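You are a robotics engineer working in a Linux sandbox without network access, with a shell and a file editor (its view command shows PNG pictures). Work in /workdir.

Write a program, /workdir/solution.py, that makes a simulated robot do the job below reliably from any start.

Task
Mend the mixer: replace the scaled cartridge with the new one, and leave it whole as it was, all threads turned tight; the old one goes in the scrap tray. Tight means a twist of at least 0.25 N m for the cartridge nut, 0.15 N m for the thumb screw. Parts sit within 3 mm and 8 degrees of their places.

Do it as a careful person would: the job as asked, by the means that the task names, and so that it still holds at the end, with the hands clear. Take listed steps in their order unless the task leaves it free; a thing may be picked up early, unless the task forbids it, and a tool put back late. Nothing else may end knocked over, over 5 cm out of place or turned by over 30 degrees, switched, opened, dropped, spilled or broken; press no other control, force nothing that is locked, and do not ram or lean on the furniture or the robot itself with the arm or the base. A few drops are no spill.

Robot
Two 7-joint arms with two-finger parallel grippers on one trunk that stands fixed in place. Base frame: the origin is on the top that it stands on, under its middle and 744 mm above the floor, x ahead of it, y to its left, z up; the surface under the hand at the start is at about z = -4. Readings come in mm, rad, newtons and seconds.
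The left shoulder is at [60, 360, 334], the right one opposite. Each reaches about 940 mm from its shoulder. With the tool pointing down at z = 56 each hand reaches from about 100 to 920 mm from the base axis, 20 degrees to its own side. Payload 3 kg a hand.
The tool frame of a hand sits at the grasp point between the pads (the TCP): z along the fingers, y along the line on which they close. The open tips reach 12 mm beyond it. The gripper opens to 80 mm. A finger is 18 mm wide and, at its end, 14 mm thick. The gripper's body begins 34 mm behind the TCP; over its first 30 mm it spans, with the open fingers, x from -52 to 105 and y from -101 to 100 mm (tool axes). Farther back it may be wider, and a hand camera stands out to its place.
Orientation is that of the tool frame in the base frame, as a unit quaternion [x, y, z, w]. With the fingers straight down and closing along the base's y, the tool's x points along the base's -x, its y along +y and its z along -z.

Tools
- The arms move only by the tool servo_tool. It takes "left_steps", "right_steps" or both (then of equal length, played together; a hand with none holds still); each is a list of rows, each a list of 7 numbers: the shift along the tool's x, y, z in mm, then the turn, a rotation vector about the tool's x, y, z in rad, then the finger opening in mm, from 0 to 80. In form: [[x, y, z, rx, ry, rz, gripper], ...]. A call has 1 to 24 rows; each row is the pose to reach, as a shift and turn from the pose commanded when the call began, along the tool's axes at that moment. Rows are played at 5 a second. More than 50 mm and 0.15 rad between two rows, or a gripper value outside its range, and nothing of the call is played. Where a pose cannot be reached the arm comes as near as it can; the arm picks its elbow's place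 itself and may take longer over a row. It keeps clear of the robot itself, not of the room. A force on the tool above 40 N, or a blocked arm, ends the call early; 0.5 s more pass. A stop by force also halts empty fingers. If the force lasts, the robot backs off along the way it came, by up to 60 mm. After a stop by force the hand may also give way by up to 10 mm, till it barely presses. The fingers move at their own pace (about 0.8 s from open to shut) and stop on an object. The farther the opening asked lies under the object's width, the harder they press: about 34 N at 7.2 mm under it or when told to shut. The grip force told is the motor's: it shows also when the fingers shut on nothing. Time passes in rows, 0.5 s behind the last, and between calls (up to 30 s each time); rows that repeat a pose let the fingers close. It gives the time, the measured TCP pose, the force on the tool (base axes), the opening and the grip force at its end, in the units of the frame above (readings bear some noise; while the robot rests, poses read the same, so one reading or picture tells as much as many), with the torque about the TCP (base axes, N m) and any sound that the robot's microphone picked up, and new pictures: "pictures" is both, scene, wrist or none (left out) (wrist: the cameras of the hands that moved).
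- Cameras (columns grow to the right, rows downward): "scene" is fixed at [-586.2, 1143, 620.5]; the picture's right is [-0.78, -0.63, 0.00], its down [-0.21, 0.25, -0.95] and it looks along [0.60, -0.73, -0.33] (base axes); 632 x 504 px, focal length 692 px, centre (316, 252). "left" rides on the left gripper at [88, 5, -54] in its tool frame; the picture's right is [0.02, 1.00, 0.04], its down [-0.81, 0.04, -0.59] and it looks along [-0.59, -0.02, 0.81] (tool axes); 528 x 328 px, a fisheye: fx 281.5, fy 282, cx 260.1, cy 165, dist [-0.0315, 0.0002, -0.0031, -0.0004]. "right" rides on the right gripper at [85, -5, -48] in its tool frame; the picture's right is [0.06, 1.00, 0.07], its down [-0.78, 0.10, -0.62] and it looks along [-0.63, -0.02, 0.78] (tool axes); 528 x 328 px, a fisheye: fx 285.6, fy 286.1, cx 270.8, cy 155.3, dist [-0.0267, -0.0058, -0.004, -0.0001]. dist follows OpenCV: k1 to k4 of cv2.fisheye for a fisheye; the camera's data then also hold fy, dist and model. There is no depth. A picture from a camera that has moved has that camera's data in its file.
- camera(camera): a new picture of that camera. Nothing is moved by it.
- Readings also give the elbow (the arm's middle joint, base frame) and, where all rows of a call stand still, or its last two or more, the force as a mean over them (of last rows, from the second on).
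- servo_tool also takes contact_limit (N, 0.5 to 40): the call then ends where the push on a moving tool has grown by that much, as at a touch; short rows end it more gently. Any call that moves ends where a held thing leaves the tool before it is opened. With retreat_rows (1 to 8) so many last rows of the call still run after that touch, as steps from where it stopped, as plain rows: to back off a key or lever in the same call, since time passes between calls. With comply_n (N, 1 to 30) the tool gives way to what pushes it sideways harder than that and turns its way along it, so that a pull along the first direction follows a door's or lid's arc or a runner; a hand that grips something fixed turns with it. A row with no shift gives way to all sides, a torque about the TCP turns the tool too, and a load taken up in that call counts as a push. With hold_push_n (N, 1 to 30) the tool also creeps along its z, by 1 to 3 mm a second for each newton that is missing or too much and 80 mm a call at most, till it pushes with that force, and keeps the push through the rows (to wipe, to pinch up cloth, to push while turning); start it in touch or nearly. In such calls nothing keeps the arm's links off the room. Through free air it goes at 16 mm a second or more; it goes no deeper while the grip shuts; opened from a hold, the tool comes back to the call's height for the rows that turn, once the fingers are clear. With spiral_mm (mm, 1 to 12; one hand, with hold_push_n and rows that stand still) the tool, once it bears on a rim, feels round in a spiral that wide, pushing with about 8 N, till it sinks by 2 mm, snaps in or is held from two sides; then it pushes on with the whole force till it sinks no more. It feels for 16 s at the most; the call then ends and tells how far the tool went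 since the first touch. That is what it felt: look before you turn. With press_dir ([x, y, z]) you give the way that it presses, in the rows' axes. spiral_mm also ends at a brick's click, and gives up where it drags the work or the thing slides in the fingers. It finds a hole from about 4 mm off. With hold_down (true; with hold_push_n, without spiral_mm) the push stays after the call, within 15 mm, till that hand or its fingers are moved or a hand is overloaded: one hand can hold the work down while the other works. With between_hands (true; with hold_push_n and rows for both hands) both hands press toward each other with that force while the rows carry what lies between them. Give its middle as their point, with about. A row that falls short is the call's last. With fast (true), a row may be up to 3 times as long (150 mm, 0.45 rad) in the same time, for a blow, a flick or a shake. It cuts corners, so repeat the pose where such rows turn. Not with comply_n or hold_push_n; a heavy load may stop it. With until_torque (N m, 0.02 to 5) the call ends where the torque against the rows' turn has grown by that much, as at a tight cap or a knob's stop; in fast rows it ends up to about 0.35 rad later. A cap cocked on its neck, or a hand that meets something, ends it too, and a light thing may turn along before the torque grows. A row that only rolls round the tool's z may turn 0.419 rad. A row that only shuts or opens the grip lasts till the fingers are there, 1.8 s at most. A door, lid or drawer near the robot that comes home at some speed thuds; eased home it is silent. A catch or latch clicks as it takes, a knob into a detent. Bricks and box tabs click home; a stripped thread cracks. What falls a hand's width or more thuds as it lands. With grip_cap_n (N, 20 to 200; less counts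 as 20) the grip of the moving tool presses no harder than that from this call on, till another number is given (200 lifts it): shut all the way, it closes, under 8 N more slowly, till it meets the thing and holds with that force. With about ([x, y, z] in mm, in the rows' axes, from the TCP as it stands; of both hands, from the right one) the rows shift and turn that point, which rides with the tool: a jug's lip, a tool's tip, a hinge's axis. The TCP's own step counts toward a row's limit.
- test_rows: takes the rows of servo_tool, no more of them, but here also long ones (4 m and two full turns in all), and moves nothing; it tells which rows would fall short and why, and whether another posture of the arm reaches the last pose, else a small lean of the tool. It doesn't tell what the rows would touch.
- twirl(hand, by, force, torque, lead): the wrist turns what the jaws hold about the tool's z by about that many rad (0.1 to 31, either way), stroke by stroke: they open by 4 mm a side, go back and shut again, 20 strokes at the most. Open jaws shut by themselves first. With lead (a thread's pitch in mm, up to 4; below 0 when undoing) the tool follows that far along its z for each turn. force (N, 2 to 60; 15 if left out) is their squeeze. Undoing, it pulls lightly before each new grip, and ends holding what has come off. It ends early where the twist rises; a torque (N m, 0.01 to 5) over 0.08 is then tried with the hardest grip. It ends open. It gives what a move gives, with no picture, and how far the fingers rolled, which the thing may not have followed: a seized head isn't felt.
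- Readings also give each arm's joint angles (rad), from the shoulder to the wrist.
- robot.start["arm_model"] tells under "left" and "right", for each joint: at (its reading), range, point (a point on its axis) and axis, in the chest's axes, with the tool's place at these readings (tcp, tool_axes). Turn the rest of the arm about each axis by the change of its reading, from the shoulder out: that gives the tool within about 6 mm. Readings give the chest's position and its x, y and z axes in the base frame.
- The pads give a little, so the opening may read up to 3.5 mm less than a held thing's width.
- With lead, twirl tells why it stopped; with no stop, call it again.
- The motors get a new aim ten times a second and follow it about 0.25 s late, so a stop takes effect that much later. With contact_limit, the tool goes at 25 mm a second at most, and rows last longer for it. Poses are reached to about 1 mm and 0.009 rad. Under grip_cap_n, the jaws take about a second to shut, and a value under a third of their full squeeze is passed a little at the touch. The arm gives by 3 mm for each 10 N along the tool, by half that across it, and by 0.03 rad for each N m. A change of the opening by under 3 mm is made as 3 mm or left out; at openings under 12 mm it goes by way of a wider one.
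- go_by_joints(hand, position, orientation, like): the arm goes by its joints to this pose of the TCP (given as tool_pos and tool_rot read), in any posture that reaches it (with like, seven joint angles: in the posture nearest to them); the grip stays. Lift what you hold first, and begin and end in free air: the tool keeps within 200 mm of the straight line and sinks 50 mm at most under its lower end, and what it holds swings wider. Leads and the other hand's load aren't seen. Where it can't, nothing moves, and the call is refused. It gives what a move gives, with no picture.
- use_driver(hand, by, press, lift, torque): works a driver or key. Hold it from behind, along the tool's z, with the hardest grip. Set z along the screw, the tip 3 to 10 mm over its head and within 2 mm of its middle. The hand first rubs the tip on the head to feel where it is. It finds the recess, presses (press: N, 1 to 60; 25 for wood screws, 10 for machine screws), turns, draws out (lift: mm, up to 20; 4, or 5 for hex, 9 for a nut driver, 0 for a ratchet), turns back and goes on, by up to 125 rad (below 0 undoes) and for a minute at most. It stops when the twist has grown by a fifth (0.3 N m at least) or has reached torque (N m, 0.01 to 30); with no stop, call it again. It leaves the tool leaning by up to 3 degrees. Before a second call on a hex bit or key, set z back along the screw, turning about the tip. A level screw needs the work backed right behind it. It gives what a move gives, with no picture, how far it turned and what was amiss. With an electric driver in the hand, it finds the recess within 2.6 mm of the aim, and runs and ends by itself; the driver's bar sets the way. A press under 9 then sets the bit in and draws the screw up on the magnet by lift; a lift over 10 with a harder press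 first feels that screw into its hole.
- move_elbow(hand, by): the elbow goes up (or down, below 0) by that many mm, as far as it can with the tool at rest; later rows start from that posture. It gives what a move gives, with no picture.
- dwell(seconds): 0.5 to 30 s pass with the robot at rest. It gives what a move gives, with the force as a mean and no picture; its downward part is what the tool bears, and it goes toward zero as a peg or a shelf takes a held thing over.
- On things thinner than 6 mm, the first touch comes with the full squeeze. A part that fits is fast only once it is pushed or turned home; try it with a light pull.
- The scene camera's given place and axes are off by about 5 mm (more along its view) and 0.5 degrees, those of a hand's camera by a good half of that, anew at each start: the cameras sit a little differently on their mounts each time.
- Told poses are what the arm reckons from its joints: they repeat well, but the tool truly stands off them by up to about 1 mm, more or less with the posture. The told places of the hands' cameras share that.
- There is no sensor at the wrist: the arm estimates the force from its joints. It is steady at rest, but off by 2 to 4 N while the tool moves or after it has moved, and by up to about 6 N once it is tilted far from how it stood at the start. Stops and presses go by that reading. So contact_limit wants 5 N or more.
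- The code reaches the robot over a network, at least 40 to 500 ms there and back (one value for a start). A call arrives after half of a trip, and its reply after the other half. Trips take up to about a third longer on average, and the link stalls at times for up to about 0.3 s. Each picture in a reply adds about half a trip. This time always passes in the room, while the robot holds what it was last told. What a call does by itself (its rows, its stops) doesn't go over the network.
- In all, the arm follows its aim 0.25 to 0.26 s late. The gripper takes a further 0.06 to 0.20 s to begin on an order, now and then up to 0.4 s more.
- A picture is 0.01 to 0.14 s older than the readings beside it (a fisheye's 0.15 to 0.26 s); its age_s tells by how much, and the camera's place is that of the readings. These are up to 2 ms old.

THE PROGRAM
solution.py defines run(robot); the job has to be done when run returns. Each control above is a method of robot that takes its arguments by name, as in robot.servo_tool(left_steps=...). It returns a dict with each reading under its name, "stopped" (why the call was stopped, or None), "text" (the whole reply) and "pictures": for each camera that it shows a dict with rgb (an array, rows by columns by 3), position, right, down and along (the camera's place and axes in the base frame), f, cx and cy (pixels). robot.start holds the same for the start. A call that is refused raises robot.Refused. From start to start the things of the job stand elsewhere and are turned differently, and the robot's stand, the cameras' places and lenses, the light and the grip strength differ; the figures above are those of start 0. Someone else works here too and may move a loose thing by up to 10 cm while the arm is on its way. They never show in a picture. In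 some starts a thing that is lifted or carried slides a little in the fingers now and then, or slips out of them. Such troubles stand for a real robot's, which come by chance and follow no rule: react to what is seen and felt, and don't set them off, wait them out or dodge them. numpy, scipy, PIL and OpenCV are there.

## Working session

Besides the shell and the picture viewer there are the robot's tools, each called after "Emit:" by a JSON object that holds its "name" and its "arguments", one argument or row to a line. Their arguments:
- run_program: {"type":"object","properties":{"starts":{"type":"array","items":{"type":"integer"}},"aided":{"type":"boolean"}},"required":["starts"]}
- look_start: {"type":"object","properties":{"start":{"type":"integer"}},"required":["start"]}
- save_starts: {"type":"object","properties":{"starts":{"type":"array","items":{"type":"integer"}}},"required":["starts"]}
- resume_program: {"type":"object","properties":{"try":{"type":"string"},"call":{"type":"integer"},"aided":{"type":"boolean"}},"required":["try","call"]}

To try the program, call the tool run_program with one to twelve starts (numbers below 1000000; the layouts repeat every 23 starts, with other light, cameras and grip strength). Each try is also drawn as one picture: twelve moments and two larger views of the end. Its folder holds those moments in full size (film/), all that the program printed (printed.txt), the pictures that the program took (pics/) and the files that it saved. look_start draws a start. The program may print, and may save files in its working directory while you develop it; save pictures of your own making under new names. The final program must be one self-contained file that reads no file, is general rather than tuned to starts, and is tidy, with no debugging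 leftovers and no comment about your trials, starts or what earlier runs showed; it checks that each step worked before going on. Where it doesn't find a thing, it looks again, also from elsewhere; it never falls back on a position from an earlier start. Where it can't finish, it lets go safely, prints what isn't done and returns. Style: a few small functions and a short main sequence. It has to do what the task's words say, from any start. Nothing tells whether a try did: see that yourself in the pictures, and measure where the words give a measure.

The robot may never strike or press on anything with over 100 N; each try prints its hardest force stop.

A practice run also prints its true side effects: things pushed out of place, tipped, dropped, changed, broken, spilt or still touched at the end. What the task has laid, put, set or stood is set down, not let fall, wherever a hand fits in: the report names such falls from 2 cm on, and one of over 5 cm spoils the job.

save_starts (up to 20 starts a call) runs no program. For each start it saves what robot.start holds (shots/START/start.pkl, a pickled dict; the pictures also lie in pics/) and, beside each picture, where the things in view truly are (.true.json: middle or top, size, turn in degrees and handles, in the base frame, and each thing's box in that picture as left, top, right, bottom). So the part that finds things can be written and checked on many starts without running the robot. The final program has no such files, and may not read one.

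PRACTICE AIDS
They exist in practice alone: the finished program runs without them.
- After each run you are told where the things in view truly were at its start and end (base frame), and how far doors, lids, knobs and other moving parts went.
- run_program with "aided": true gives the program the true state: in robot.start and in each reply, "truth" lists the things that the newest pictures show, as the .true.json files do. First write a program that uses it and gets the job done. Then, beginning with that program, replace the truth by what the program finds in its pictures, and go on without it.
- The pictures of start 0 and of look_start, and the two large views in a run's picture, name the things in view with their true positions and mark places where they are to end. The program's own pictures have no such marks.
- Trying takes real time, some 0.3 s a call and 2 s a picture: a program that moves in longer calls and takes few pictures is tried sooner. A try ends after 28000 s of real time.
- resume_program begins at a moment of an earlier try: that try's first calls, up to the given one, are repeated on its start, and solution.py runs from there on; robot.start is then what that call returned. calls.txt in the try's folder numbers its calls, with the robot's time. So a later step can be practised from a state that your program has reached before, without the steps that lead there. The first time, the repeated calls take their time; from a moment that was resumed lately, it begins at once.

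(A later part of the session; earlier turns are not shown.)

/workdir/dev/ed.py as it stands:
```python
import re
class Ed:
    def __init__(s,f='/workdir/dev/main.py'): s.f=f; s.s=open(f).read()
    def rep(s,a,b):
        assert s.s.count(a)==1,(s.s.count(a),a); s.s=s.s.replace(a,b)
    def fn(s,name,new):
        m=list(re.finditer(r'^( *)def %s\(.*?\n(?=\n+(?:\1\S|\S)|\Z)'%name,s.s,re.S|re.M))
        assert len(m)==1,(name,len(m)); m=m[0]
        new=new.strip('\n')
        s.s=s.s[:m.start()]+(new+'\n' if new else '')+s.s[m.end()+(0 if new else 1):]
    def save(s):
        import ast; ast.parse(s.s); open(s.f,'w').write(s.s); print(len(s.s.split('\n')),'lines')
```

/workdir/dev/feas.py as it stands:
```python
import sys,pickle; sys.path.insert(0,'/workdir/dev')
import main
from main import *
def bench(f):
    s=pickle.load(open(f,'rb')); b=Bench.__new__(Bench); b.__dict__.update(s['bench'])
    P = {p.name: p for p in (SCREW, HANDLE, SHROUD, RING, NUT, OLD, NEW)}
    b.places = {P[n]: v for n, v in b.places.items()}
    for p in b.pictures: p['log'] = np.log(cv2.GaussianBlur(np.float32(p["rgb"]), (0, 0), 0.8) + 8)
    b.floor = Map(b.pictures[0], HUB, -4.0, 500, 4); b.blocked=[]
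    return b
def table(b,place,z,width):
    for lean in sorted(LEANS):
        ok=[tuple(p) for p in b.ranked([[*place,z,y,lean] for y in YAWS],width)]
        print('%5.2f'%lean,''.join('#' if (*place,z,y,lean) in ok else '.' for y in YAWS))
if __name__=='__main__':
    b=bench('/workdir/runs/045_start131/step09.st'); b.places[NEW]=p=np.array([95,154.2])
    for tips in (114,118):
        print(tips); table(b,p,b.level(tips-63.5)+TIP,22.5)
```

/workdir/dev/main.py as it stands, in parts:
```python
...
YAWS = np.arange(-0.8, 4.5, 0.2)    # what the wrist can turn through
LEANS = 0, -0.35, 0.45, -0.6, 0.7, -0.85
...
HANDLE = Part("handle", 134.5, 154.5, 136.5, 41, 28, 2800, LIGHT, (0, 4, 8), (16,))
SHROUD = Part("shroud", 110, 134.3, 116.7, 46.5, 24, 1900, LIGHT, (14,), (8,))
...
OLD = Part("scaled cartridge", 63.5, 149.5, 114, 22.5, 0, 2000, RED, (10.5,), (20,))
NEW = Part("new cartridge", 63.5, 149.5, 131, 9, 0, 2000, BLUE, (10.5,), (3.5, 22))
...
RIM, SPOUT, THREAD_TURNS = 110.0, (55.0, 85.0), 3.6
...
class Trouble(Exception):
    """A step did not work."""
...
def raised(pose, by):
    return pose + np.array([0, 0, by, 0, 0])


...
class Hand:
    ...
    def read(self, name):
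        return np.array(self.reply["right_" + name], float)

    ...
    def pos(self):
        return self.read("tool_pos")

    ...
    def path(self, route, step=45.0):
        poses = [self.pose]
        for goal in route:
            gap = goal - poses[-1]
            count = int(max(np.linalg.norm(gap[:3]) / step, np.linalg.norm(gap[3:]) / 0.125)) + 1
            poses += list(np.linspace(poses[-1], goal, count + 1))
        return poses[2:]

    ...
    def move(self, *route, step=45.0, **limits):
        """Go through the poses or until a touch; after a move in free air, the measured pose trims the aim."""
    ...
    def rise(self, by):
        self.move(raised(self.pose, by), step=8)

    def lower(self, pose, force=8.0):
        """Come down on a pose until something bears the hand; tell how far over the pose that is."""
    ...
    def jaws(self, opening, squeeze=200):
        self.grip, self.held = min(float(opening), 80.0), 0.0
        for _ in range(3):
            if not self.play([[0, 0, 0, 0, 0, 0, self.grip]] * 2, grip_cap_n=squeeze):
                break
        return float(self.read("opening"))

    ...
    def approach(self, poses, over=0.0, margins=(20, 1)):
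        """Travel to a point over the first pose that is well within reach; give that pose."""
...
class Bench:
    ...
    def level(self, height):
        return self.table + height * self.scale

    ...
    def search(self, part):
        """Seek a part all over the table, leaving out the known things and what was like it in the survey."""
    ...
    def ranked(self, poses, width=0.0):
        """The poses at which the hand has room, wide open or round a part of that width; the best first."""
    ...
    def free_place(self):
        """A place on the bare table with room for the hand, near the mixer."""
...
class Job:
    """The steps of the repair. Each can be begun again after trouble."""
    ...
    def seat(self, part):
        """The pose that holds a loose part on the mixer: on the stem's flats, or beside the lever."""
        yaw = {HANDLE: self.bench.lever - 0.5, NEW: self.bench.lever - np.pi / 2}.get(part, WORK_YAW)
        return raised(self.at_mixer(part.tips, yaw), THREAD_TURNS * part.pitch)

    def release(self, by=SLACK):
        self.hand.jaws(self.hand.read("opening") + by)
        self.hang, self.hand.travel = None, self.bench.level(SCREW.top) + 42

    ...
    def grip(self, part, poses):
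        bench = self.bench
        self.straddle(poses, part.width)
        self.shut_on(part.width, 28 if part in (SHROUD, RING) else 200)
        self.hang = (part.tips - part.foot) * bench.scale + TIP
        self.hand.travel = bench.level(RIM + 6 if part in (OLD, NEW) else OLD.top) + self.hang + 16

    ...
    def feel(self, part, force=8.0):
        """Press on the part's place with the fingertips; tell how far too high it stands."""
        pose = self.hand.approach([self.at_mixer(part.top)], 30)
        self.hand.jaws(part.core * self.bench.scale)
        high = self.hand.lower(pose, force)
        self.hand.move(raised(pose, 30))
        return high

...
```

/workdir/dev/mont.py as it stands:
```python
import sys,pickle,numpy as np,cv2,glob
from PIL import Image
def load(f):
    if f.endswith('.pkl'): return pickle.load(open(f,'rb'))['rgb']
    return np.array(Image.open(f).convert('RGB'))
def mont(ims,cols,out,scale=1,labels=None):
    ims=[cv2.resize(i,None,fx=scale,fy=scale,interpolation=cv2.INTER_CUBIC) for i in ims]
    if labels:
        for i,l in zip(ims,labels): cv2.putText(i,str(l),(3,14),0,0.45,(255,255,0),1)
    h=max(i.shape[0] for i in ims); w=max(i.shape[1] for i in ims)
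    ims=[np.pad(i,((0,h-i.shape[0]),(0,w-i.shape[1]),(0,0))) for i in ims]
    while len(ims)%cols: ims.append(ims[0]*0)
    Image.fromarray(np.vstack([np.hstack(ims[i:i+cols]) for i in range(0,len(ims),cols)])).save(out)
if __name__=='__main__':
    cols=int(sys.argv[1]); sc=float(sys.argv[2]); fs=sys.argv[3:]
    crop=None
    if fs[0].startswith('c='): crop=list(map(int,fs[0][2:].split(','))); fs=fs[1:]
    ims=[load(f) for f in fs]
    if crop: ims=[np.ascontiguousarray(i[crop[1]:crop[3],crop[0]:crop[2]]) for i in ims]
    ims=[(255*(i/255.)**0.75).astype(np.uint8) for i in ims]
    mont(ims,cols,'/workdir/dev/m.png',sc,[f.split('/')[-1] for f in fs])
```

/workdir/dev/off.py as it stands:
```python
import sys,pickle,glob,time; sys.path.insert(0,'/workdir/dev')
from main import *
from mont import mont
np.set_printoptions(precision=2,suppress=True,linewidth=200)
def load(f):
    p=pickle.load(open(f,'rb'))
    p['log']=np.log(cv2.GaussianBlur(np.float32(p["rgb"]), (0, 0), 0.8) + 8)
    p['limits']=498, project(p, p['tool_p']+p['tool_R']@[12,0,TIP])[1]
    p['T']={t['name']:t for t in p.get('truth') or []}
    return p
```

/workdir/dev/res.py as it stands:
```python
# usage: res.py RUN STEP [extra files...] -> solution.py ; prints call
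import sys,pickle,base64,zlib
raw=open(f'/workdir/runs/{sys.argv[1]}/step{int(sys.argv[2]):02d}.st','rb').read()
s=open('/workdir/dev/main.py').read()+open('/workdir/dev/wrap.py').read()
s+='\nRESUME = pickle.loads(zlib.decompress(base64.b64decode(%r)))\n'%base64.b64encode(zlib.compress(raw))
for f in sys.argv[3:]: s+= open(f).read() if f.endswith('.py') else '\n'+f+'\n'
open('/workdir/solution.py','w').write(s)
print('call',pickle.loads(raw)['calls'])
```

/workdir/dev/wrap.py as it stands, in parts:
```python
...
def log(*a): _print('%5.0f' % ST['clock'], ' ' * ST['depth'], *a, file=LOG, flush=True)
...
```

```bash
cd /workdir && for s in 119 115; do echo "=== $s"; grep MEASURED runs/045_start$s/log.txt; grep -A200 "STEP 9" runs/045_start$s/log.txt | grep -v "PRINT" | cut -c1-230 | head -32; done
```

```text
=== 119
  136  MEASURED [149.0 211.8] table -8.7 scale 1.021 lever -85.5 mount [-0.89 4.84 -0.46] tray [195.0 8.0]
  524  STEP 9 refit new cartridge call 294
  524    find new cartridge, [210.0 324.5], 79.09
  532      -> ([210.4 325.4], {}) 
  532      TRUE [210.0, 326.0, 35.0] yaw -53.0 tilt 0 err [0.38 -0.62]
  532    bar_angle -> 2.23 
  587      approach -> [210.4 325.4 54.9 2.60 -0.60] tests 90
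  591    TRUE held new cartridge [210.0, 325.0, 35.0] yaw -53.0 tilt 0 [-9.0, 79.0] rel [11.8 0.21 15.6] [210.4 325.4 54.9 2.60 -0.60] p24
  591      INJECT new cartridge row 18 of 24 at [281.3 265.0 189.3]
  599      STOP INJECTED: the held thing left the tool
  599      TROUBLE in approach the held thing left the tool [293.0 239.5 189.2 2.12 -0.60] open 0.0 call 400 
  599  recover new cartridge
  614    lower -> -13.01 
  615   feel -> -13.01 
  615   search new cartridge
  640     FELL found [226.5 177.5]
  640     TRUE FELL new cartridge [219.0, 174.0, 9.0] yaw -22.0 tilt 90 [-15.0, 33.0]
  640    find new cartridge, [226.5 177.5], 79.09
  656      TRUE [219.0, 174.0, 9.0] yaw -22.0 tilt 90 err None
  656    search new cartridge
  686      FELL found [226.5 177.5]
  686      TRUE FELL new cartridge [219.0, 174.0, 9.0] yaw -22.0 tilt 90 [-15.0, 33.0]
  686    find new cartridge, [226.5 177.5], 79.09
  702      TRUE [219.0, 174.0, 9.0] yaw -22.0 tilt 90 err None
  702    stand_up new cartridge
  706     find_lying -> 4.29 
  709        TROUBLE in approach no way to reach it [264.5 140.6 131.1 -0.80 0.50] open 55.1 call 469 
  709  recover new cartridge
  711    find new cartridge, [228.0 196.1], 79.09
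  724      TRUE [219.0, 174.0, 9.0] yaw -22.0 tilt 90 err None
  724    search new cartridge
  754      FELL found [238.5 195.5]
  754      TRUE FELL new cartridge [219.0, 174.0, 9.0] yaw -22.0 tilt 90 [-15.0, 33.0]
=== 115
  133  MEASURED [140.5 164.5] table -3.7 scale 0.970 lever -93.0 mount [-2.71 -2.73 -1.50] tray [156.0 -70.0]
  503  STEP 9 refit new cartridge call 278
  503    find new cartridge, [15.0 95.0], 79.75
  516      -> ([27.5 94.8], {}) 
  516      TRUE [28.0, 95.0, 38.0] yaw 131.0 tilt 0 err [-0.50 -0.25]
  516    bar_angle -> 2.29 
  532      approach -> [27.5 94.8 57.3 2.00 0.00] tests 8
  536    TRUE held new cartridge [27.0, 95.0, 38.0] yaw 131.0 tilt 0 [-4.0, 80.0] rel [-0.71 0.27 19.5] [27.5 94.8 57.3 2.00 0.00] p30
  543      ELBOW [264.1, -404.1, 585.9] [-0.62, 0.672, 1.656, 2.529, -0.902, 0.913, -0.284]
  550     lower -> 0.10 
  554    TRUE set new cartridge [416.0, -16.0, 38.0] yaw 131.0 tilt 0 [-4.0, 80.0] rel [-0.75 -0.42 69.1] [415.9 -15.9 107.4 2.00 -0.00] p31
  554    find new cartridge, [416.0 -16.0], 79.75
  562      -> ([416.2 -16.1], {}) 
  562      TRUE [416.0, -16.0, 38.0] yaw 131.0 tilt 0 err [0.25 -0.12]
  562    bar_angle -> 2.29 
  575    TRUE held new cartridge [416.0, -16.0, 38.0] yaw 131.0 tilt 0 [-4.0, 80.0] rel [-0.55 0.02 35.9] [416.2 -16.1 73.8 2.29 0.00] p33
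  583    STOP stopped in row 4 (right hand): the held thing left the tool; the commanded pose is now the measured one
  583    NOTE ['heard: thud']
  583    TROUBLE in approach the held thing left the tool [140.7 164.3 202.7 1.52 0.00] open 0.0 call 331 
  583  recover new cartridge
  596    lower -> -12.06 
  598   feel -> -12.06 
  598   search new cartridge
  622     FELL found [195.0 60.5]
  622     TRUE FELL new cartridge [191.0, 67.0, 13.0] yaw 170.0 tilt 90 [-6.0, 32.0]
  622    find new cartridge, [195.0 60.5], 79.75
  636      TRUE [191.0, 67.0, 13.0] yaw 170.0 tilt 90 err None
  636    search new cartridge
  665      FELL found [189.0 60.5]
  665      TRUE FELL new cartridge [191.0, 67.0, 13.0] yaw 170.0 tilt 90 [-6.0, 32.0]
  665    find new cartridge, [189.0 60.5], 79.75
  679      TRUE [191.0, 67.0, 13.0] yaw 170.0 tilt 90 err None
  679    stand_up new cartridge
```

```bash
cd /workdir && for s in 116 130; do echo "=== $s"; grep MEASURED runs/045_start$s/log.txt; grep -A200 "STEP 8" runs/045_start$s/log.txt | grep -v "PRINT" | cut -c1-200 | head -42; done
```

```text
=== 116
  120  MEASURED [164.1 115.6] table -5.4 scale 0.945 lever -96.0 mount [2.71 -0.84 1.49] tray [177.0 -100.0]
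  364  STEP 8 scrap scaled cartridge call 213
  371   find_tray -> [177.0 -106.0] 
  382   TRUE held scaled cartridge [164.0, 115.0, 96.0] yaw -97.0 tilt 0 [55.0, 137.0] rel [10.2 -0.12 15.9] [164.1 115.6 114.4 2.40 -0.55] p19
  382     INJECT scaled cartridge row 17 of 24 at [184.6 54.3 180.0]
  389     STOP INJECTED: the held thing left the tool
  389     TROUBLE in approach the held thing left the tool [194.7 23.1 180.1 3.10 -0.54] open 0.0 call 227 
  389  recover scaled cartridge
  402    lower -> -12.63 
  403   feel -> -12.63 
  403   search scaled cartridge
  426     FELL found [123.0 -110.5]
  426     TRUE FELL scaled cartridge [515.0, 156.0, 11.0] yaw 153.0 tilt 90 [-12.0, 34.0]
  432   find_tray -> [177.0 -106.0] 
  432    find scaled cartridge, [123.0 -110.5], 75.90
  444    search scaled cartridge
  468      FELL found [124.5 -104.5]
  468      TRUE FELL scaled cartridge [515.0, 156.0, 11.0] yaw 153.0 tilt 90 [-12.0, 34.0]
  468    find scaled cartridge, [124.5 -104.5], 75.90
  482    stand_up scaled cartridge
  486     find_lying -> 6.23 
  488        TROUBLE in approach no way to reach it [160.4 -67.5 137.7 0.80 0.50] open 53.0 call 298 
  488  recover scaled cartridge
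  493   find_tray -> [177.0 -106.0] 
  493    find scaled cartridge, [143.5 -43.8], 75.90
  506    search scaled cartridge
  531      FELL found [123.0 -109.0]
  531      TRUE FELL scaled cartridge [515.0, 156.0, 11.0] yaw 153.0 tilt 90 [-12.0, 34.0]
  531    find scaled cartridge, [123.0 -109.0], 75.90
  544    stand_up scaled cartridge
  548     find_lying -> 6.13 
  550        TROUBLE in approach no way to reach it [158.9 -72.0 137.7 0.80 0.50] open 53.0 call 348 
  550  recover scaled cartridge
  556   find_tray -> [177.0 -106.0] 
  556    find scaled cartridge, [144.3 -42.8], 75.90
  568    search scaled cartridge
  593      FELL found [123.0 -110.5]
  593      TRUE FELL scaled cartridge [515.0, 156.0, 11.0] yaw 153.0 tilt 90 [-12.0, 34.0]
  593    find scaled cartridge, [123.0 -110.5], 75.90
  606    stand_up scaled cartridge
  610     find_lying -> 6.02 
  612        TROUBLE in approach no way to reach it [158.9 -73.5 137.7 0.80 0.50] open 53.0 call 398 
  612  recover scaled cartridge
=== 130
  108  MEASURED [186.9 107.3] table -8.0 scale 1.056 lever -91.5 mount [1.01 2.21 0.56] tray [207.0 -112.0]
  326  STEP 8 scrap scaled cartridge call 211
  332   find_tray -> [210.0 -115.0] 
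  344   TRUE held scaled cartridge [187.0, 107.0, 104.0] yaw -92.0 tilt 0 [59.0, 150.0] rel [9.2 0.72 18.2] [186.9 107.3 124.4 2.40 -0.48] p19
  344     INJECT scaled cartridge row 15 of 24 at [191.6 93.7 195.8]
  350     STOP INJECTED: the held thing left the tool
  350     TROUBLE in approach the held thing left the tool [201.4 66.6 196.0 2.77 -0.48] open 0.0 call 226 
  350  recover scaled cartridge
  362    lower -> -12.45 
  363   feel -> -12.45 
  363   search scaled cartridge
  385     FELL found [301.5 168.5]
  385     TRUE FELL scaled cartridge [281.0, 158.0, 10.0] yaw -65.0 tilt 90 [-10.0, 30.0]
  390   find_tray -> [210.0 -115.0] 
  390    find scaled cartridge, [301.5 168.5], 82.80
  411      TRUE [281.0, 158.0, 10.0] yaw -65.0 tilt 90 err None
  411    search scaled cartridge
  430      FELL found [303.0 168.5]
  430      TRUE FELL scaled cartridge [281.0, 158.0, 10.0] yaw -65.0 tilt 90 [-10.0, 30.0]
  430    find scaled cartridge, [303.0 168.5], 82.80
  446      TRUE [281.0, 158.0, 10.0] yaw -65.0 tilt 90 err None
  446    stand_up scaled cartridge
  457     find_lying -> 3.56 
  473     TRUE held scaled cartridge [281.0, 158.0, 10.0] yaw -65.0 tilt 90 [-10.0, 30.0] rel [-20.8 0.76 -7.7] [300.8 167.5 12.1 3.56 0.45] p36
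  485      lower -> 0.71 
  488     TRUE set scaled cartridge [455.0, -96.0, 10.0] yaw -144.0 tilt 90 [-16.0, 35.0] rel [-42.5 -9.9 37.8] [460.7 -119.5 62.1 2.20 0.45] p37
  488    find scaled cartridge, [460.0 -120.0], 82.80
  499      TRUE [455.0, -96.0, 10.0] yaw -144.0 tilt 90 err None
  499    search scaled cartridge
  520      FELL found [475.5 -122.5]
  520      TRUE FELL scaled cartridge [455.0, -96.0, 10.0] yaw -144.0 tilt 90 [-16.0, 35.0]
  520    find scaled cartridge, [475.5 -122.5], 82.80
  534      TRUE [455.0, -96.0, 10.0] yaw -144.0 tilt 90 err None
  534    stand_up scaled cartridge
  538     find_lying -> 2.20 
  547     TRUE held scaled cartridge [456.0, -96.0, 10.0] yaw -144.0 tilt 90 [-16.0, 35.0] rel [-21.9 0.21 1.90] [469.2 -113.4 12.1 2.20 0.00] p49
  558      lower -> 0.41 
  561     TRUE set scaled cartridge [451.0, -100.0, 10.0] yaw -155.0 tilt 90 [-16.0, 35.0] rel [-21.8 -0.43 52.0] [460.0 -119.8 61.8 2.00 0.00] p50
  561    find scaled cartridge, [460.0 -120.0], 82.80
  572      TRUE [451.0, -100.0, 10.0] yaw -155.0 tilt 90 err None
  572    search scaled cartridge
  593      FELL found [463.5 -127.0]
  593      TRUE FELL scaled cartridge [451.0, -100.0, 10.0] yaw -155.0 tilt 90 [-16.0, 35.0]
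```

```bash
cd /workdir && grep -A10 -m1 "stand_up" runs/045_start115/log.txt | cut -c1-260; grep -E "stand_up|find_lying|TRUE (held|set) scaled|TROUBLE" runs/045_start130/log.txt | cut -c1-170 | tail -32 | grep -v stand_up; grep -B3 -A8 "STOP s" runs/045_start136/log.txt | cut -c1-220 | head -20; python3 dev/mont.py 4 0.9 runs/045_start116/p02[0-3]*.pkl runs/045_start116/p00[1-4]*.pkl
```

```text
  679    stand_up new cartridge
  684     find_lying -> 4.56 
  686        TROUBLE in approach no way to reach it [237.6 46.0 139.4 -0.40 0.50] open 53.6 call 400 
  686  PRINT refit new cartridge: no way to reach it
  686  recover new cartridge
  688    find new cartridge, [194.3 89.0], 79.75
  700      TRUE [191.0, 67.0, 13.0] yaw 170.0 tilt 90 err None
  700    search new cartridge
  729      FELL found [195.0 60.5]
  729      TRUE FELL new cartridge [191.0, 67.0, 13.0] yaw 170.0 tilt 90 [-6.0, 32.0]
  729    find new cartridge, [195.0 60.5], 79.75
  996     find_lying -> 1.99 
 1005     TRUE held scaled cartridge [452.0, -99.0, 10.0] yaw -155.0 tilt 90 [-16.0, 35.0] rel [-22.3 0.47 2.46] [461.0 -119.8 12.1 1.99 0.00] p128
 1018     TRUE set scaled cartridge [450.0, -99.0, 10.0] yaw -154.0 tilt 90 [-16.0, 35.0] rel [-23.3 0.74 52.5] [460.6 -120.0 62.6 2.00 -0.00] p129
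 1075     find_lying -> 2.04 
 1085     TRUE held scaled cartridge [451.0, -99.0, 10.0] yaw -153.0 tilt 90 [-16.0, 35.0] rel [-22.5 -0.28 2.29] [460.8 -119.4 12.1 2.04 0.00] p141
 1099     TRUE set scaled cartridge [450.0, -99.0, 10.0] yaw -156.0 tilt 90 [-16.0, 35.0] rel [-23.4 0.41 52.1] [460.7 -119.8 62.4 2.00 0.00] p142
 1152     find_lying -> 1.99 
 1161     TRUE held scaled cartridge [451.0, -99.0, 10.0] yaw -156.0 tilt 90 [-16.0, 35.0] rel [-22.3 0.90 2.14] [460.5 -119.8 12.1 1.99 0.00] p154
 1175     TRUE set scaled cartridge [450.0, -100.0, 10.0] yaw -155.0 tilt 90 [-16.0, 35.0] rel [-21.9 0.64 52.0] [460.5 -118.8 62.4 2.00 -0.00] p155
 1175    TROUBLE in fetch it cannot be taken up [460.5 -118.8 62.4 2.00 -0.00] open 51.7 call 878 
 1232     find_lying -> 1.99 
 1241     TRUE held scaled cartridge [451.0, -99.0, 10.0] yaw -155.0 tilt 90 [-16.0, 35.0] rel [-21.4 0.11 2.00] [460.0 -119.3 12.1 1.99 0.00] p168
 1255     TRUE set scaled cartridge [451.0, -100.0, 10.0] yaw -155.0 tilt 90 [-16.0, 35.0] rel [-21.8 -0.84 52.2] [460.7 -120.1 62.1 2.00 0.00] p169
 1304     find_lying -> 1.99 
 1314     TRUE held scaled cartridge [453.0, -100.0, 10.0] yaw -155.0 tilt 90 [-16.0, 35.0] rel [-22.2 0.26 1.92] [462.0 -120.8 12.1 1.99 0.00] p181
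 1327     TRUE set scaled cartridge [448.0, -101.0, 10.0] yaw -155.0 tilt 90 [-15.0, 35.0] rel [-22.7 3.71 51.4] [460.0 -119.7 61.7 2.00 0.00] p182
 1376     find_lying -> 1.99 
 1386     TRUE held scaled cartridge [449.0, -100.0, 10.0] yaw -155.0 tilt 90 [-15.0, 35.0] rel [-22.7 0.27 2.06] [459.0 -120.8 12.1 1.99 0.00] p194
 1400     TRUE set scaled cartridge [458.0, -95.0, 10.0] yaw -156.0 tilt 90 [-16.0, 35.0] rel [-22.8 -9.2 51.4] [459.9 -119.2 61.7 2.00 -0.00] p195
 1449     find_lying -> 1.99 
 1463     TRUE held scaled cartridge [459.0, -95.0, 10.0] yaw -157.0 tilt 90 [-16.0, 35.0] rel [-12.9 -0.21 7.9] [453.5 -81.5 12.1 5.13 -0.42] p207
 1483     TRUE set scaled cartridge [462.0, -122.0, 37.0] yaw 92.0 tilt 0 [-8.0, 82.0] rel [-57.6 -0.77 29.3] [460.3 -119.8 101.6 2.20 1.15] p208
 1504    TRUE held scaled cartridge [462.0, -122.0, 37.0] yaw 92.0 tilt 0 [-8.0, 82.0] rel [9.1 -0.21 18.1] [462.1 -121.8 57.3 -0.60 -0.48] p210
 1526   TRUE set scaled cartridge [210.0, -115.0, 41.0] yaw -4.0 tilt 0 [-5.0, 86.0] rel [32.7 0.08 61.8] [210.1 -115.1 110.7 4.00 -0.48] p211
 1572    TROUBLE in approach a pose is out of reach [235.8 286.1 211.5 3.07 -0.00] open 9.5 call 1204 
    9  STEP 1 measure thumb screw call 5
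   54     STOP stopped in row 14 (right hand): the force on the tool passed its limit at 40 N (the readings are from after the stop); t
   56    lower -> 17.80 
   57   touch -> -6.20 
   57   find thumb screw, [131.7 152.6], 162.10
   67     -> ([130.1 151.7], {}) 
   67     TRUE [131.0, 151.0, 138.0] yaw -86.0 tilt 0 err [-0.93 0.72]
   85    lower -> 13.40 
   86   touch -> 150.50 
   86   find thumb screw, [130.1 151.7], 150.50
--
  660      TRUE [428.0, 100.0, -2.0] yaw -86.0 tilt 0 err [-0.12 1.00]
  673    TRUE held limiter ring [429.0, 101.0, -2.0] yaw -86.0 tilt 0 [-6.0, 2.0] rel [0.41 -1.24 9.5] [427.9 101.0 6.92 2.00 0.00] p31
  687   lower -> 0.62 
  697     STOP stopped in row 18 (right hand): the force on the tool passed its limit at 44 N (the readings are from after the stop); t
  697    lower -> 0.06 
  698   feel -> 0.06 
  698  TRUE done limiter ring [132.0, 151.0, 111.0] yaw -85.0 tilt 0 [107.0, 115.0] rel [1.02 -1.43 46.2] [130.8 151.0 156.8 2.00 0.00] p32
  698  STEP 13 refit shroud call 377
  698    find shroud, [324.0 -4.00], 16.43
```

View /workdir/dev/m.png

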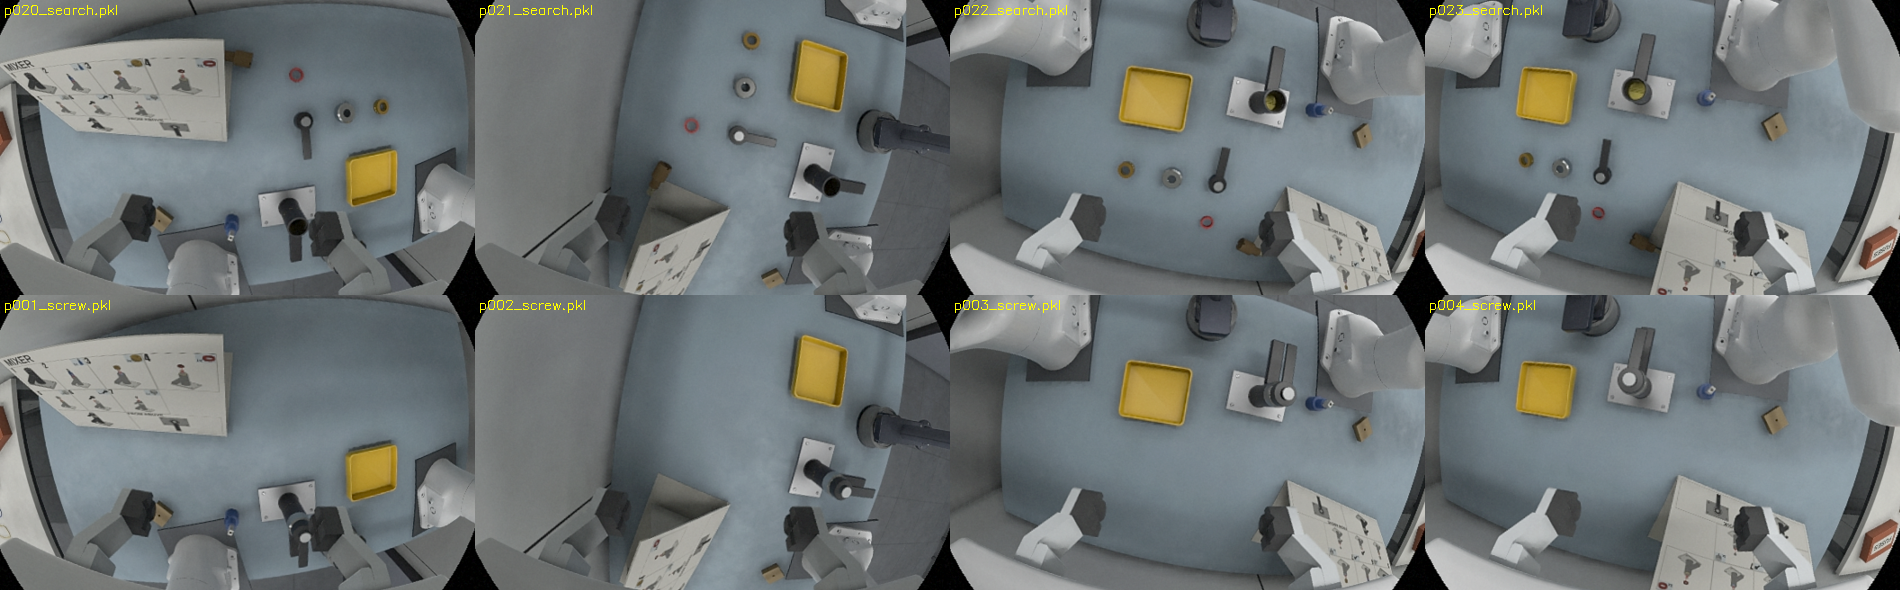

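```bash
cd /workdir && cat > dev/x3.py <<'E'

def probe(job, part):
    hand, b = job.hand, job.bench
    rim = b.level(RIM); R = 24 * b.scale
    hand.jaws(0)
    # back of the hand faces the mixer: hand at +x of it, camera toward +x -> yaw = pi
    for depth, off in ((44, 0), (62, 0), (85, 0), (44, 50), (62, 50), (62, -50), (62, 85), (62, -85)):
        p = np.array([b.axis[0] + 100, b.axis[1] + off, rim - depth, np.pi, 0])
        if hand.pose[2] > rim: hand.approach([p], 0, [1])
        else: hand.move(p, step=20)
        q = p.copy(); q[0] = b.axis[0] + 36
        hand.move(q, step=2.8, contact_limit=6)
        log('PROBE depth', depth, 'off', off, 'x gap to axis %.1f' % (hand.pos[0] - b.axis[0]), 'R %.1f' % R, hand.reply['stopped'])
        hand.move(p, step=20)
    hand.rise(150)
probe.__name__ = 'refit'
Job.refit = probe
E
python3 dev/res.py 045_start131 9 dev/x3.py LAST=9
```

```text
call 236
```

Emit:
{"name": "resume_program", "arguments": {
  "try": "045_start131",
  "call": 236,
  "aided": true
}}

```text
start 131: the program ran to its end; ended at 508 s after 30 calls; force stops 0; side effects: none; picture: runs/046_start131/film.png
truly, at the start (base frame, mm): new cartridge middle [96.0, 155.0, 37.0], turned 40.0 degrees; mixer handle middle [142.0, 102.0, 146.0], turned -104.0 degrees; tap shroud middle [177.0, 93.0, 122.0], turned -104.0 degrees; thumb screw middle [177.0, 93.0, 159.0], turned -84.0 degrees; scrap top [126.0, -152.0, -5.0], turned -124.0 degrees; leaflet middle [524.0, 403.0, 121.0], turned -108.0 degrees
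truly, at the end (base frame, mm): new cartridge middle [96.0, 155.0, 37.0], turned 40.0 degrees; limiter ring middle [297.0, -128.0, -4.0], turned -104.0 degrees; mixer handle middle [342.0, 74.0, 2.0], turned -104.0 degrees; cartridge nut middle [453.0, -4.0, 1.0], turned -7.0 degrees; tap shroud middle [354.0, -36.0, 4.0], turned -104.0 degrees; thumb screw middle [378.0, 65.0, 11.0], turned 15.0 degrees; scaled cartridge middle [126.0, -154.0, 41.0], turned -36.0 degrees; scrap top [126.0, -152.0, -5.0], turned -124.0 degrees; scrap tray middle [126.0, -152.0, 5.0], turned -124.0 degrees; screw rest middle [217.0, 347.0, 2.0], turned -65.0 degrees
```

```bash
cd /workdir && cut -c1-150 runs/046_start131/log.txt
```

```text
    0  STEP 9 refit new cartridge call 237
  445  PROBE depth 44 off 0 x gap to axis 43.0 R 25.9 stopped in row 23 (right hand): the force on the tool changed by as much as was asked; the comma
  451  PROBE depth 62 off 0 x gap to axis 76.4 R 25.9 stopped in row 11 (right hand): the force on the tool changed by as much as was asked; the comma
  456  PROBE depth 85 off 0 x gap to axis 76.5 R 25.9 stopped in row 11 (right hand): the force on the tool changed by as much as was asked; the comma
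  465  PROBE depth 44 off 50 x gap to axis 42.5 R 25.9 stopped in row 23 (right hand): the force on the tool changed by as much as was asked; the comm
  473  PROBE depth 62 off 50 x gap to axis 42.8 R 25.9 stopped in row 23 (right hand): the force on the tool changed by as much as was asked; the comm
  482  PROBE depth 62 off -50 x gap to axis 43.0 R 25.9 stopped in row 23 (right hand): the force on the tool changed by as much as was asked; the com
  491  PROBE depth 62 off 85 x gap to axis 42.2 R 25.9 stopped in row 23 (right hand): the force on the tool changed by as much as was asked; the comm
  501  PROBE depth 62 off -85 x gap to axis 44.5 R 25.9 stopped in row 22 (right hand): the force on the tool changed by as much as was asked; the com
  507  TRUE done new cartridge [96.0, 155.0, 37.0] yaw 40.0 tilt 0 [-9.0, 83.0] rel [-180.6 -147.0 160.0] [276.8 7.9 197.8 3.14 0.00] p1
  507  END
```

```bash
cd /workdir && python3 - <<'E'
import sys; sys.path.insert(0,'/workdir/dev')
from ed import Ed
e=Ed()
e.rep('''BODY = np.array([(x, y, z) for z in (-34, -100, -200) for x in (-52, -32, -16, 0, 16, 32, 55, 80, 105)
                 for y in np.linspace(-101, 101, 11) if abs(y) < 45 or (abs(x) < 40 and z > -200)])''',
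'''SECTIONS = (-20, 20, 101, -34), (65, 105, 30, -34), (-52, 65, 25, -46), (-32, 32, 101, -90), (-52, 105, 45, -150)
BODY = np.array([(x, y, z) for back, front, side, z in SECTIONS
                 for x in np.linspace(back, front, 5) for y in np.linspace(-side, side, 11)])''')
e.fn('set_down','''
    def set_down(self, part, place=None, yaws=YAWS, lean=None):
        """Stand the carried part at a place, or else at a free one."""
        hand, bench = self.hand, self.bench
        bench.places.pop(part, None)
        place = bench.free_place() if place is None else place
        poses = [[*place, bench.table + self.hang, yaw, hand.pose[4] if lean is None else lean]
                 for yaw in ([self.seat(part)[3]] if part is HANDLE else yaws)]
        if not -7 < hand.lower(hand.approach(bench.ranked(poses, part.width), 25)) < 18:
            raise Trouble("it does not come to rest where it should")
        bench.places[part] = place
        self.release()
        hand.rise(50)
''')
e.rep('''for lean in LEANS)))
        self.set_down(part)
''','''for lean in LEANS)))
        self.set_down(part, yaws=YAWS[np.cos(YAWS + way - self.hand.pose[3]) < -0.85])
''')
e.fn('recover','''
    def recover(self, part):
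        """After trouble, set down what the hand carries; else let go, and find out where a lost part went."""
        hand, places = self.hand, self.bench.places
        if self.hang and abs(hand.read("opening") - hand.held) < 3:
            return self.set_down(part)
        fell, place = self.hang, hand.pos[:2]
        self.release(25)
        if fell:
            places.pop(part, None)
            if self.press_home(part) < -2.5:
                places[part] = place
                self.bench.search(part)
''')
e.rep('''        high = self.feel(part, 30 if part in (SHROUD, NEW) else 8) - THREAD_TURNS * part.pitch
        if high > 3.5:
            self.grip(part, [raised(pose, high)])
        if abs(high) > 3.5:
            raise Trouble("it is not in its place")
''','''        if abs(self.press_home(part)) > 3.5:
            raise Trouble("it is not in its place")

    def press_home(self, part):
        """Press a part down on the mixer and tell how far too high it stays; one that is stuck is taken off."""
        high = self.feel(part, 30 if part in (SHROUD, OLD, NEW) else 8) - THREAD_TURNS * part.pitch
        if high > 3.5:
            perch = min(high, (OLD.top - part.foot) * self.bench.scale)
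            self.grip(OLD if part is NEW else part, [raised(self.seat(OLD if part is NEW else part), perch)])
            self.set_down(part)
        return high
''')
e.save()
E
python3 dev/feas.py; grep -h -A3 "recover" runs/04[35]*/log.txt | grep -B2 "feel ->" | grep -E "recover|feel" | cut -c7-50 | paste - - | sort | uniq | head -40
```

```text
781 lines
114
-0.85 ..........................#
-0.60 ..........................#
-0.35 ..........................#
 0.00 ...........##..............
 0.45 ...........##..............
 0.70 ..........##...............
118
-0.85 ..........................#
-0.60 ..........................#
-0.35 ............#.............#
 0.00 ...........##..............
 0.45 ...........##..............
 0.70 ..........##...............
 recover handle	  feel -> 22.70 
 recover limiter ring	  feel -> -0.19 
 recover limiter ring	  feel -> -9.09 
 recover new cartridge	  feel -> -12.06 
 recover new cartridge	  feel -> -12.58 
 recover new cartridge	  feel -> -12.98 
 recover new cartridge	  feel -> -13.01 
 recover new cartridge	  feel -> -13.44 
 recover scaled cartridge	  feel -> -0.08 
 recover scaled cartridge	  feel -> -12.45 
 recover scaled cartridge	  feel -> -12.63 
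 recover scaled cartridge	  feel -> -13.64 
 recover scaled cartridge	  feel -> 26.09 
 recover shroud	  feel -> -4.11 
```

```bash
cd /workdir && sed -i 's/if self.press_home(part) < -2.5:/if self.press_home(part) < -3:/' dev/main.py && cat dev/main.py dev/wrap.py > solution.py && cat dev/ts.py; ls runs/*/search*.st | wc -l
```

```text
from off import *
import os
from multiprocessing import Pool
P={p.name:p for p in (SCREW,*PARTS)}
def one(f):
    s=pickle.load(open(f,'rb')); d=os.path.dirname(f); n=s['n']
    fs=[g for k in (1,2,3) for g in glob.glob(d+'/p%03d_*'%(n+k))]
    if len(fs)<3 or not all('search' in g for g in fs): return ''
    pics=[load(g) for g in fs]; T={}
    for p in pics: T.update(p['T'])
    out=f[14:].replace('search','')[:28].ljust(29)
    tr={part:next((t for k,t in T.items() if part.name in k),None) for part in PARTS}
    for part in PARTS:
        b=Bench.__new__(Bench); b.__dict__.update(s['bench'])
        b.places={q:np.array(T['thumb screw']['centre'][:2] if q is HANDLE and 'thumb screw' in T else t['centre'][:2]) for q,t in tr.items() if t and t['centre'][2]<70}
        if part not in b.places: continue
        true=b.places[part]
        for p in b.pictures: p['log']=np.log(cv2.GaussianBlur(np.float32(p["rgb"]), (0, 0), 0.8) + 8)
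        it=iter(pics); b.look=lambda *a: next(it)
        m=b.search(part); good=max([sc for sc,pl in m if np.linalg.norm(pl-true)<40]+[0]); bad=max([(sc,tuple(pl)) for sc,pl in m if np.linalg.norm(pl-true)>=40]+[(0,(0,0))])
        out+=' %s %.2f/%.2f%s'%(part.name[:4],good,bad[0],'!!%s'%np.round(bad[1]) if bad[0]>=good else '')
    return out
if __name__=='__main__':
    fs=[]
    for d in sorted(sum((glob.glob('/workdir/runs/%s_*'%a) for a in sys.argv[1:]),[])):
        seen={}
        for f in sorted(glob.glob(d+'/search*.st')): seen.setdefault(f.split('_')[-1],f)
        fs+=list(seen.values())
    with Pool(6) as p:
        for o in p.imap(one,fs):
            if o: print(o)
95
```

Emit:
{"name": "run_program", "arguments": {
  "starts": [200,201,202,203,204,206,207,209,210,215,219,221],
  "aided": true
}}

```text
start 200: the program ran to its end; ended at 1031 s after 552 calls; force stops 0; side effects: none; picture: runs/047_start200/film.png
truly, at the start (base frame, mm): new cartridge middle [96.0, 155.0, 37.0], turned 40.0 degrees; mixer handle middle [142.0, 102.0, 146.0], turned -104.0 degrees; tap shroud middle [177.0, 93.0, 122.0], turned -104.0 degrees; thumb screw middle [177.0, 93.0, 159.0], turned -84.0 degrees; leaflet middle [524.0, 403.0, 121.0], turned -108.0 degrees
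truly, at the end (base frame, mm): new cartridge middle [177.0, 93.0, 106.0], turned 75.0 degrees; mixer handle middle [142.0, 103.0, 148.0], turned -105.0 degrees; tap shroud middle [178.0, 93.0, 123.0], turned -100.0 degrees; thumb screw middle [177.0, 93.0, 158.0], turned -111.0 degrees; scaled cartridge middle [130.0, -153.0, 41.0], turned -36.0 degrees; scrap tray middle [126.0, -152.0, 5.0], turned -124.0 degrees

start 201: the program ran to its end; ended at 865 s after 556 calls; force stops 0; side effects: none; picture: runs/047_start201/film.png
truly, at the start (base frame, mm): mixer handle middle [155.0, 62.0, 128.0], turned -101.0 degrees; tap shroud middle [186.0, 57.0, 106.0], turned -101.0 degrees; thumb screw middle [186.0, 57.0, 138.0], turned 66.0 degrees; scrap top [173.0, -145.0, -5.0], turned -103.0 degrees; leaflet middle [507.0, 351.0, 129.0], turned -102.0 degrees; screw rest middle [282.0, 376.0, 15.0], turned -174.0 degrees
truly, at the end (base frame, mm): mixer handle middle [155.0, 63.0, 129.0], turned -101.0 degrees; tap shroud middle [186.0, 57.0, 108.0], turned -102.0 degrees; thumb screw middle [186.0, 57.0, 137.0], turned 57.0 degrees; scaled cartridge middle [174.0, -147.0, 36.0], turned -31.0 degrees; scrap top [173.0, -145.0, -5.0], turned -103.0 degrees; scrap tray middle [173.0, -145.0, 6.0], turned -103.0 degrees

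start 202: the program ran to its end; ended at 819 s after 537 calls; force stops 0; side effects: none; picture: runs/047_start202/film.png
truly, at the start (base frame, mm): new cartridge middle [287.0, 307.0, 32.0], turned 17.0 degrees; mixer handle middle [136.0, 147.0, 131.0], turned -100.0 degrees; tap shroud middle [168.0, 142.0, 108.0], turned -100.0 degrees; thumb screw middle [168.0, 142.0, 140.0], turned 60.0 degrees; scrap top [162.0, -74.0, -6.0], turned -85.0 degrees; leaflet middle [517.0, 324.0, 127.0], turned -94.0 degrees; screw rest middle [246.0, 452.0, 0.0], turned -149.0 degrees
truly, at the end (base frame, mm): new cartridge middle [168.0, 142.0, 94.0], turned -100.0 degrees; mixer handle middle [136.0, 148.0, 131.0], turned -100.0 degrees; tap shroud middle [168.0, 142.0, 110.0], turned -99.0 degrees; thumb screw middle [168.0, 142.0, 140.0], turned 46.0 degrees; scaled cartridge middle [162.0, -73.0, 36.0], turned -19.0 degrees; scrap top [162.0, -74.0, -6.0], turned -85.0 degrees; scrap tray middle [162.0, -74.0, 5.0], turned -85.0 degrees

start 203: the program ran to its end; ended at 855 s after 508 calls; force stops 0; side effects: none; picture: runs/047_start203/film.png
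truly, at the start (base frame, mm): new cartridge middle [200.0, 229.0, 36.0], turned -17.0 degrees; mixer handle middle [142.0, 129.0, 132.0], turned -104.0 degrees; tap shroud middle [172.0, 121.0, 110.0], turned -104.0 degrees; thumb screw middle [172.0, 121.0, 142.0], turned 155.0 degrees; leaflet middle [546.0, 356.0, 135.0], turned -115.0 degrees; screw rest middle [236.0, 449.0, 5.0], turned -126.0 degrees
truly, at the end (base frame, mm): new cartridge middle [172.0, 121.0, 96.0], turned -105.0 degrees; mixer handle middle [141.0, 130.0, 133.0], turned -105.0 degrees; tap shroud middle [173.0, 121.0, 112.0], turned -104.0 degrees; thumb screw middle [172.0, 121.0, 141.0], turned -79.0 degrees; scaled cartridge middle [146.0, -121.0, 40.0], turned -25.0 degrees; scrap tray middle [148.0, -117.0, 11.0], turned -96.0 degrees

start 204: the program ran to its end; ended at 1258 s after 749 calls; force stops 0; side effects: none; picture: runs/047_start204/film.png
truly, at the start (base frame, mm): new cartridge middle [244.0, 287.0, 40.0], turned -7.0 degrees; mixer handle middle [113.0, 187.0, 139.0], turned -86.0 degrees; tap shroud middle [146.0, 190.0, 117.0], turned -86.0 degrees; thumb screw middle [146.0, 190.0, 149.0], turned -167.0 degrees; scrap top [190.0, -47.0, 2.0], turned -95.0 degrees; leaflet middle [334.0, 594.0, 123.0], turned -88.0 degrees
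truly, at the end (base frame, mm): new cartridge middle [146.0, 189.0, 102.0], turned 94.0 degrees; limiter ring middle [397.0, 223.0, 2.0], turned -87.0 degrees; mixer handle middle [313.0, 133.0, 7.0], turned -86.0 degrees; cartridge nut middle [222.0, 164.0, 16.0], turned 115.0 degrees; tap shroud middle [345.0, 35.0, 9.0], turned -109.0 degrees; thumb screw middle [346.0, 135.0, 16.0], turned 42.0 degrees; scaled cartridge middle [193.0, -52.0, 44.0], turned 161.0 degrees; scrap top [190.0, -46.0, 2.0], turned -95.0 degrees; scrap tray middle [190.0, -46.0, 13.0], turned -95.0 degrees; screw rest middle [133.0, 458.0, 7.0], turned 44.0 degrees

start 206: the program ran to its end; ended at 954 s after 635 calls; force stops 0; side effects: none; picture: runs/047_start206/film.png
truly, at the start (base frame, mm): new cartridge middle [269.0, 258.0, 42.0], turned 175.0 degrees; mixer handle middle [143.0, 209.0, 146.0], turned -98.0 degrees; tap shroud middle [177.0, 204.0, 122.0], turned -98.0 degrees; thumb screw middle [177.0, 204.0, 155.0], turned -98.0 degrees; scrap top [165.0, -36.0, 3.0], turned -100.0 degrees; leaflet middle [430.0, 586.0, 122.0], turned -85.0 degrees; screw rest middle [177.0, 508.0, 9.0], turned -58.0 degrees
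truly, at the end (base frame, mm):

start 207: the program ran to its end; ended at 1010 s after 791 calls; force stops 0; side effects: none; picture: runs/047_start207/film.png
truly, at the start (base frame, mm): new cartridge middle [28.0, 95.0, 38.0], turned 131.0 degrees; mixer handle middle [108.0, 166.0, 138.0], turned -93.0 degrees; tap shroud middle [140.0, 164.0, 115.0], turned -93.0 degrees; thumb screw middle [140.0, 164.0, 147.0], turned -93.0 degrees; scrap top [162.0, -64.0, 0.0], turned -108.0 degrees; leaflet middle [363.0, 435.0, 120.0], turned -81.0 degrees
truly, at the end (base frame, mm): new cartridge middle [140.0, 165.0, 100.0], turned -93.0 degrees; mixer handle middle [107.0, 167.0, 138.0], turned -94.0 degrees; tap shroud middle [140.0, 164.0, 116.0], turned -102.0 degrees; thumb screw middle [140.0, 164.0, 147.0], turned 37.0 degrees; scaled cartridge middle [162.0, -68.0, 42.0], turned -36.0 degrees; scrap top [162.0, -64.0, 0.0], turned -108.0 degrees; scrap tray middle [162.0, -64.0, 12.0], turned -108.0 degrees

start 209: the program ran to its end; ended at 1037 s after 626 calls; force stops 0; side effects: none; picture: runs/047_start209/film.png
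truly, at the start (base frame, mm): new cartridge middle [187.0, 243.0, 43.0], turned 87.0 degrees; mixer handle middle [141.0, 93.0, 150.0], turned -101.0 degrees; tap shroud middle [175.0, 87.0, 126.0], turned -101.0 degrees; thumb screw middle [175.0, 87.0, 160.0], turned 125.0 degrees; scrap top [166.0, -135.0, 2.0], turned -117.0 degrees; leaflet middle [423.0, 371.0, 121.0], turned -102.0 degrees; screw rest middle [181.0, 384.0, 8.0], turned -69.0 degrees
truly, at the end (base frame, mm): new cartridge middle [175.0, 87.0, 110.0], turned 79.0 degrees; mixer handle middle [140.0, 94.0, 150.0], turned -101.0 degrees; tap shroud middle [175.0, 86.0, 127.0], turned -100.0 degrees; thumb screw middle [175.0, 87.0, 160.0], turned 64.0 degrees; scaled cartridge middle [168.0, -136.0, 47.0], turned -21.0 degrees; scrap top [166.0, -135.0, 2.0], turned -117.0 degrees; scrap tray middle [166.0, -135.0, 13.0], turned -117.0 degrees

start 210: the program ran to its end; ended at 842 s after 500 calls; force stops 1, the hardest at 40 N; side effects: none; picture: runs/047_start210/film.png
truly, at the start (base frame, mm): new cartridge middle [217.0, 41.0, 41.0], turned -27.0 degrees; mixer handle middle [118.0, 141.0, 148.0], turned -104.0 degrees; tap shroud middle [153.0, 133.0, 124.0], turned -104.0 degrees; thumb screw middle [153.0, 133.0, 160.0], turned -32.0 degrees; scrap top [133.0, -75.0, -1.0], turned -102.0 degrees; leaflet middle [424.0, 368.0, 119.0], turned -112.0 degrees; screw rest middle [197.0, 403.0, 22.0], turned 168.0 degrees
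truly, at the end (base frame, mm): new cartridge middle [153.0, 133.0, 108.0], turned -104.0 degrees; mixer handle middle [118.0, 141.0, 149.0], turned -104.0 degrees; tap shroud middle [153.0, 132.0, 125.0], turned -104.0 degrees; thumb screw middle [153.0, 133.0, 159.0], turned -100.0 degrees; scaled cartridge middle [132.0, -76.0, 45.0], turned -35.0 degrees; scrap top [133.0, -75.0, -1.0], turned -102.0 degrees; scrap tray middle [133.0, -75.0, 10.0], turned -102.0 degrees

start 215: the program ran to its end; ended at 984 s after 583 calls; force stops 1, the hardest at 40 N; side effects: none; picture: runs/047_start215/film.png
truly, at the start (base frame, mm): new cartridge middle [219.0, 264.0, 40.0], turned -146.0 degrees; mixer handle middle [137.0, 132.0, 137.0], turned -102.0 degrees; tap shroud middle [168.0, 125.0, 115.0], turned -102.0 degrees; thumb screw middle [168.0, 125.0, 147.0], turned -147.0 degrees; leaflet middle [489.0, 303.0, 125.0], turned -106.0 degrees; screw rest middle [205.0, 411.0, 23.0], turned -103.0 degrees
truly, at the end (base frame, mm): new cartridge middle [168.0, 125.0, 101.0], turned -102.0 degrees; mixer handle middle [137.0, 132.0, 138.0], turned -102.0 degrees; tap shroud middle [168.0, 125.0, 116.0], turned -97.0 degrees; thumb screw middle [168.0, 125.0, 146.0], turned -72.0 degrees; scaled cartridge middle [156.0, -107.0, 44.0], turned -22.0 degrees; scrap tray middle [157.0, -104.0, 13.0], turned -89.0 degrees

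start 219: the program ran to its end; ended at 738 s after 496 calls; force stops 0; side effects: none; picture: runs/047_start219/film.png
truly, at the start (base frame, mm): new cartridge middle [315.0, 112.0, 41.0], turned -82.0 degrees; mixer handle middle [168.0, 124.0, 152.0], turned -104.0 degrees; tap shroud middle [203.0, 116.0, 126.0], turned -104.0 degrees; thumb screw middle [203.0, 116.0, 161.0], turned -104.0 degrees; scrap top [168.0, -102.0, -1.0], turned -105.0 degrees; screw rest middle [326.0, 451.0, 22.0], turned -122.0 degrees; leaflet middle [531.0, 282.0, 132.0], turned -100.0 degrees
truly, at the end (base frame, mm): new cartridge middle [203.0, 117.0, 110.0], turned 77.0 degrees; limiter ring middle [448.0, -76.0, 0.0], turned -103.0 degrees; mixer handle middle [314.0, -47.0, 6.0], turned -104.0 degrees; cartridge nut middle [405.0, -189.0, 16.0], turned -68.0 degrees; tap shroud middle [328.0, -156.0, 8.0], turned -103.0 degrees; thumb screw middle [349.0, -56.0, 16.0], turned -21.0 degrees; scaled cartridge middle [168.0, -103.0, 45.0], turned -28.0 degrees; scrap top [168.0, -102.0, -1.0], turned -105.0 degrees; scrap tray middle [168.0, -102.0, 10.0], turned -105.0 degrees

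start 221: the program ran to its end; ended at 921 s after 577 calls; force stops 1, the hardest at 40 N; side effects: none; picture: runs/047_start221/film.png
truly, at the start (base frame, mm): new cartridge middle [84.0, 172.0, 35.0], turned -12.0 degrees; mixer handle middle [105.0, 117.0, 130.0], turned -104.0 degrees; tap shroud middle [135.0, 109.0, 109.0], turned -104.0 degrees; thumb screw middle [135.0, 109.0, 140.0], turned -162.0 degrees; scrap top [89.0, -146.0, -1.0], turned -104.0 degrees; leaflet middle [421.0, 411.0, 129.0], turned -111.0 degrees; screw rest middle [206.0, 385.0, 4.0], turned -94.0 degrees
truly, at the end (base frame, mm): new cartridge middle [135.0, 110.0, 95.0], turned -105.0 degrees; mixer handle middle [105.0, 118.0, 131.0], turned -105.0 degrees; tap shroud middle [135.0, 109.0, 110.0], turned -103.0 degrees; thumb screw middle [135.0, 109.0, 139.0], turned 62.0 degrees; scaled cartridge middle [90.0, -145.0, 39.0], turned -36.0 degrees; scrap top [89.0, -146.0, -1.0], turned -104.0 degrees; scrap tray middle [89.0, -146.0, 11.0], turned -104.0 degrees
```

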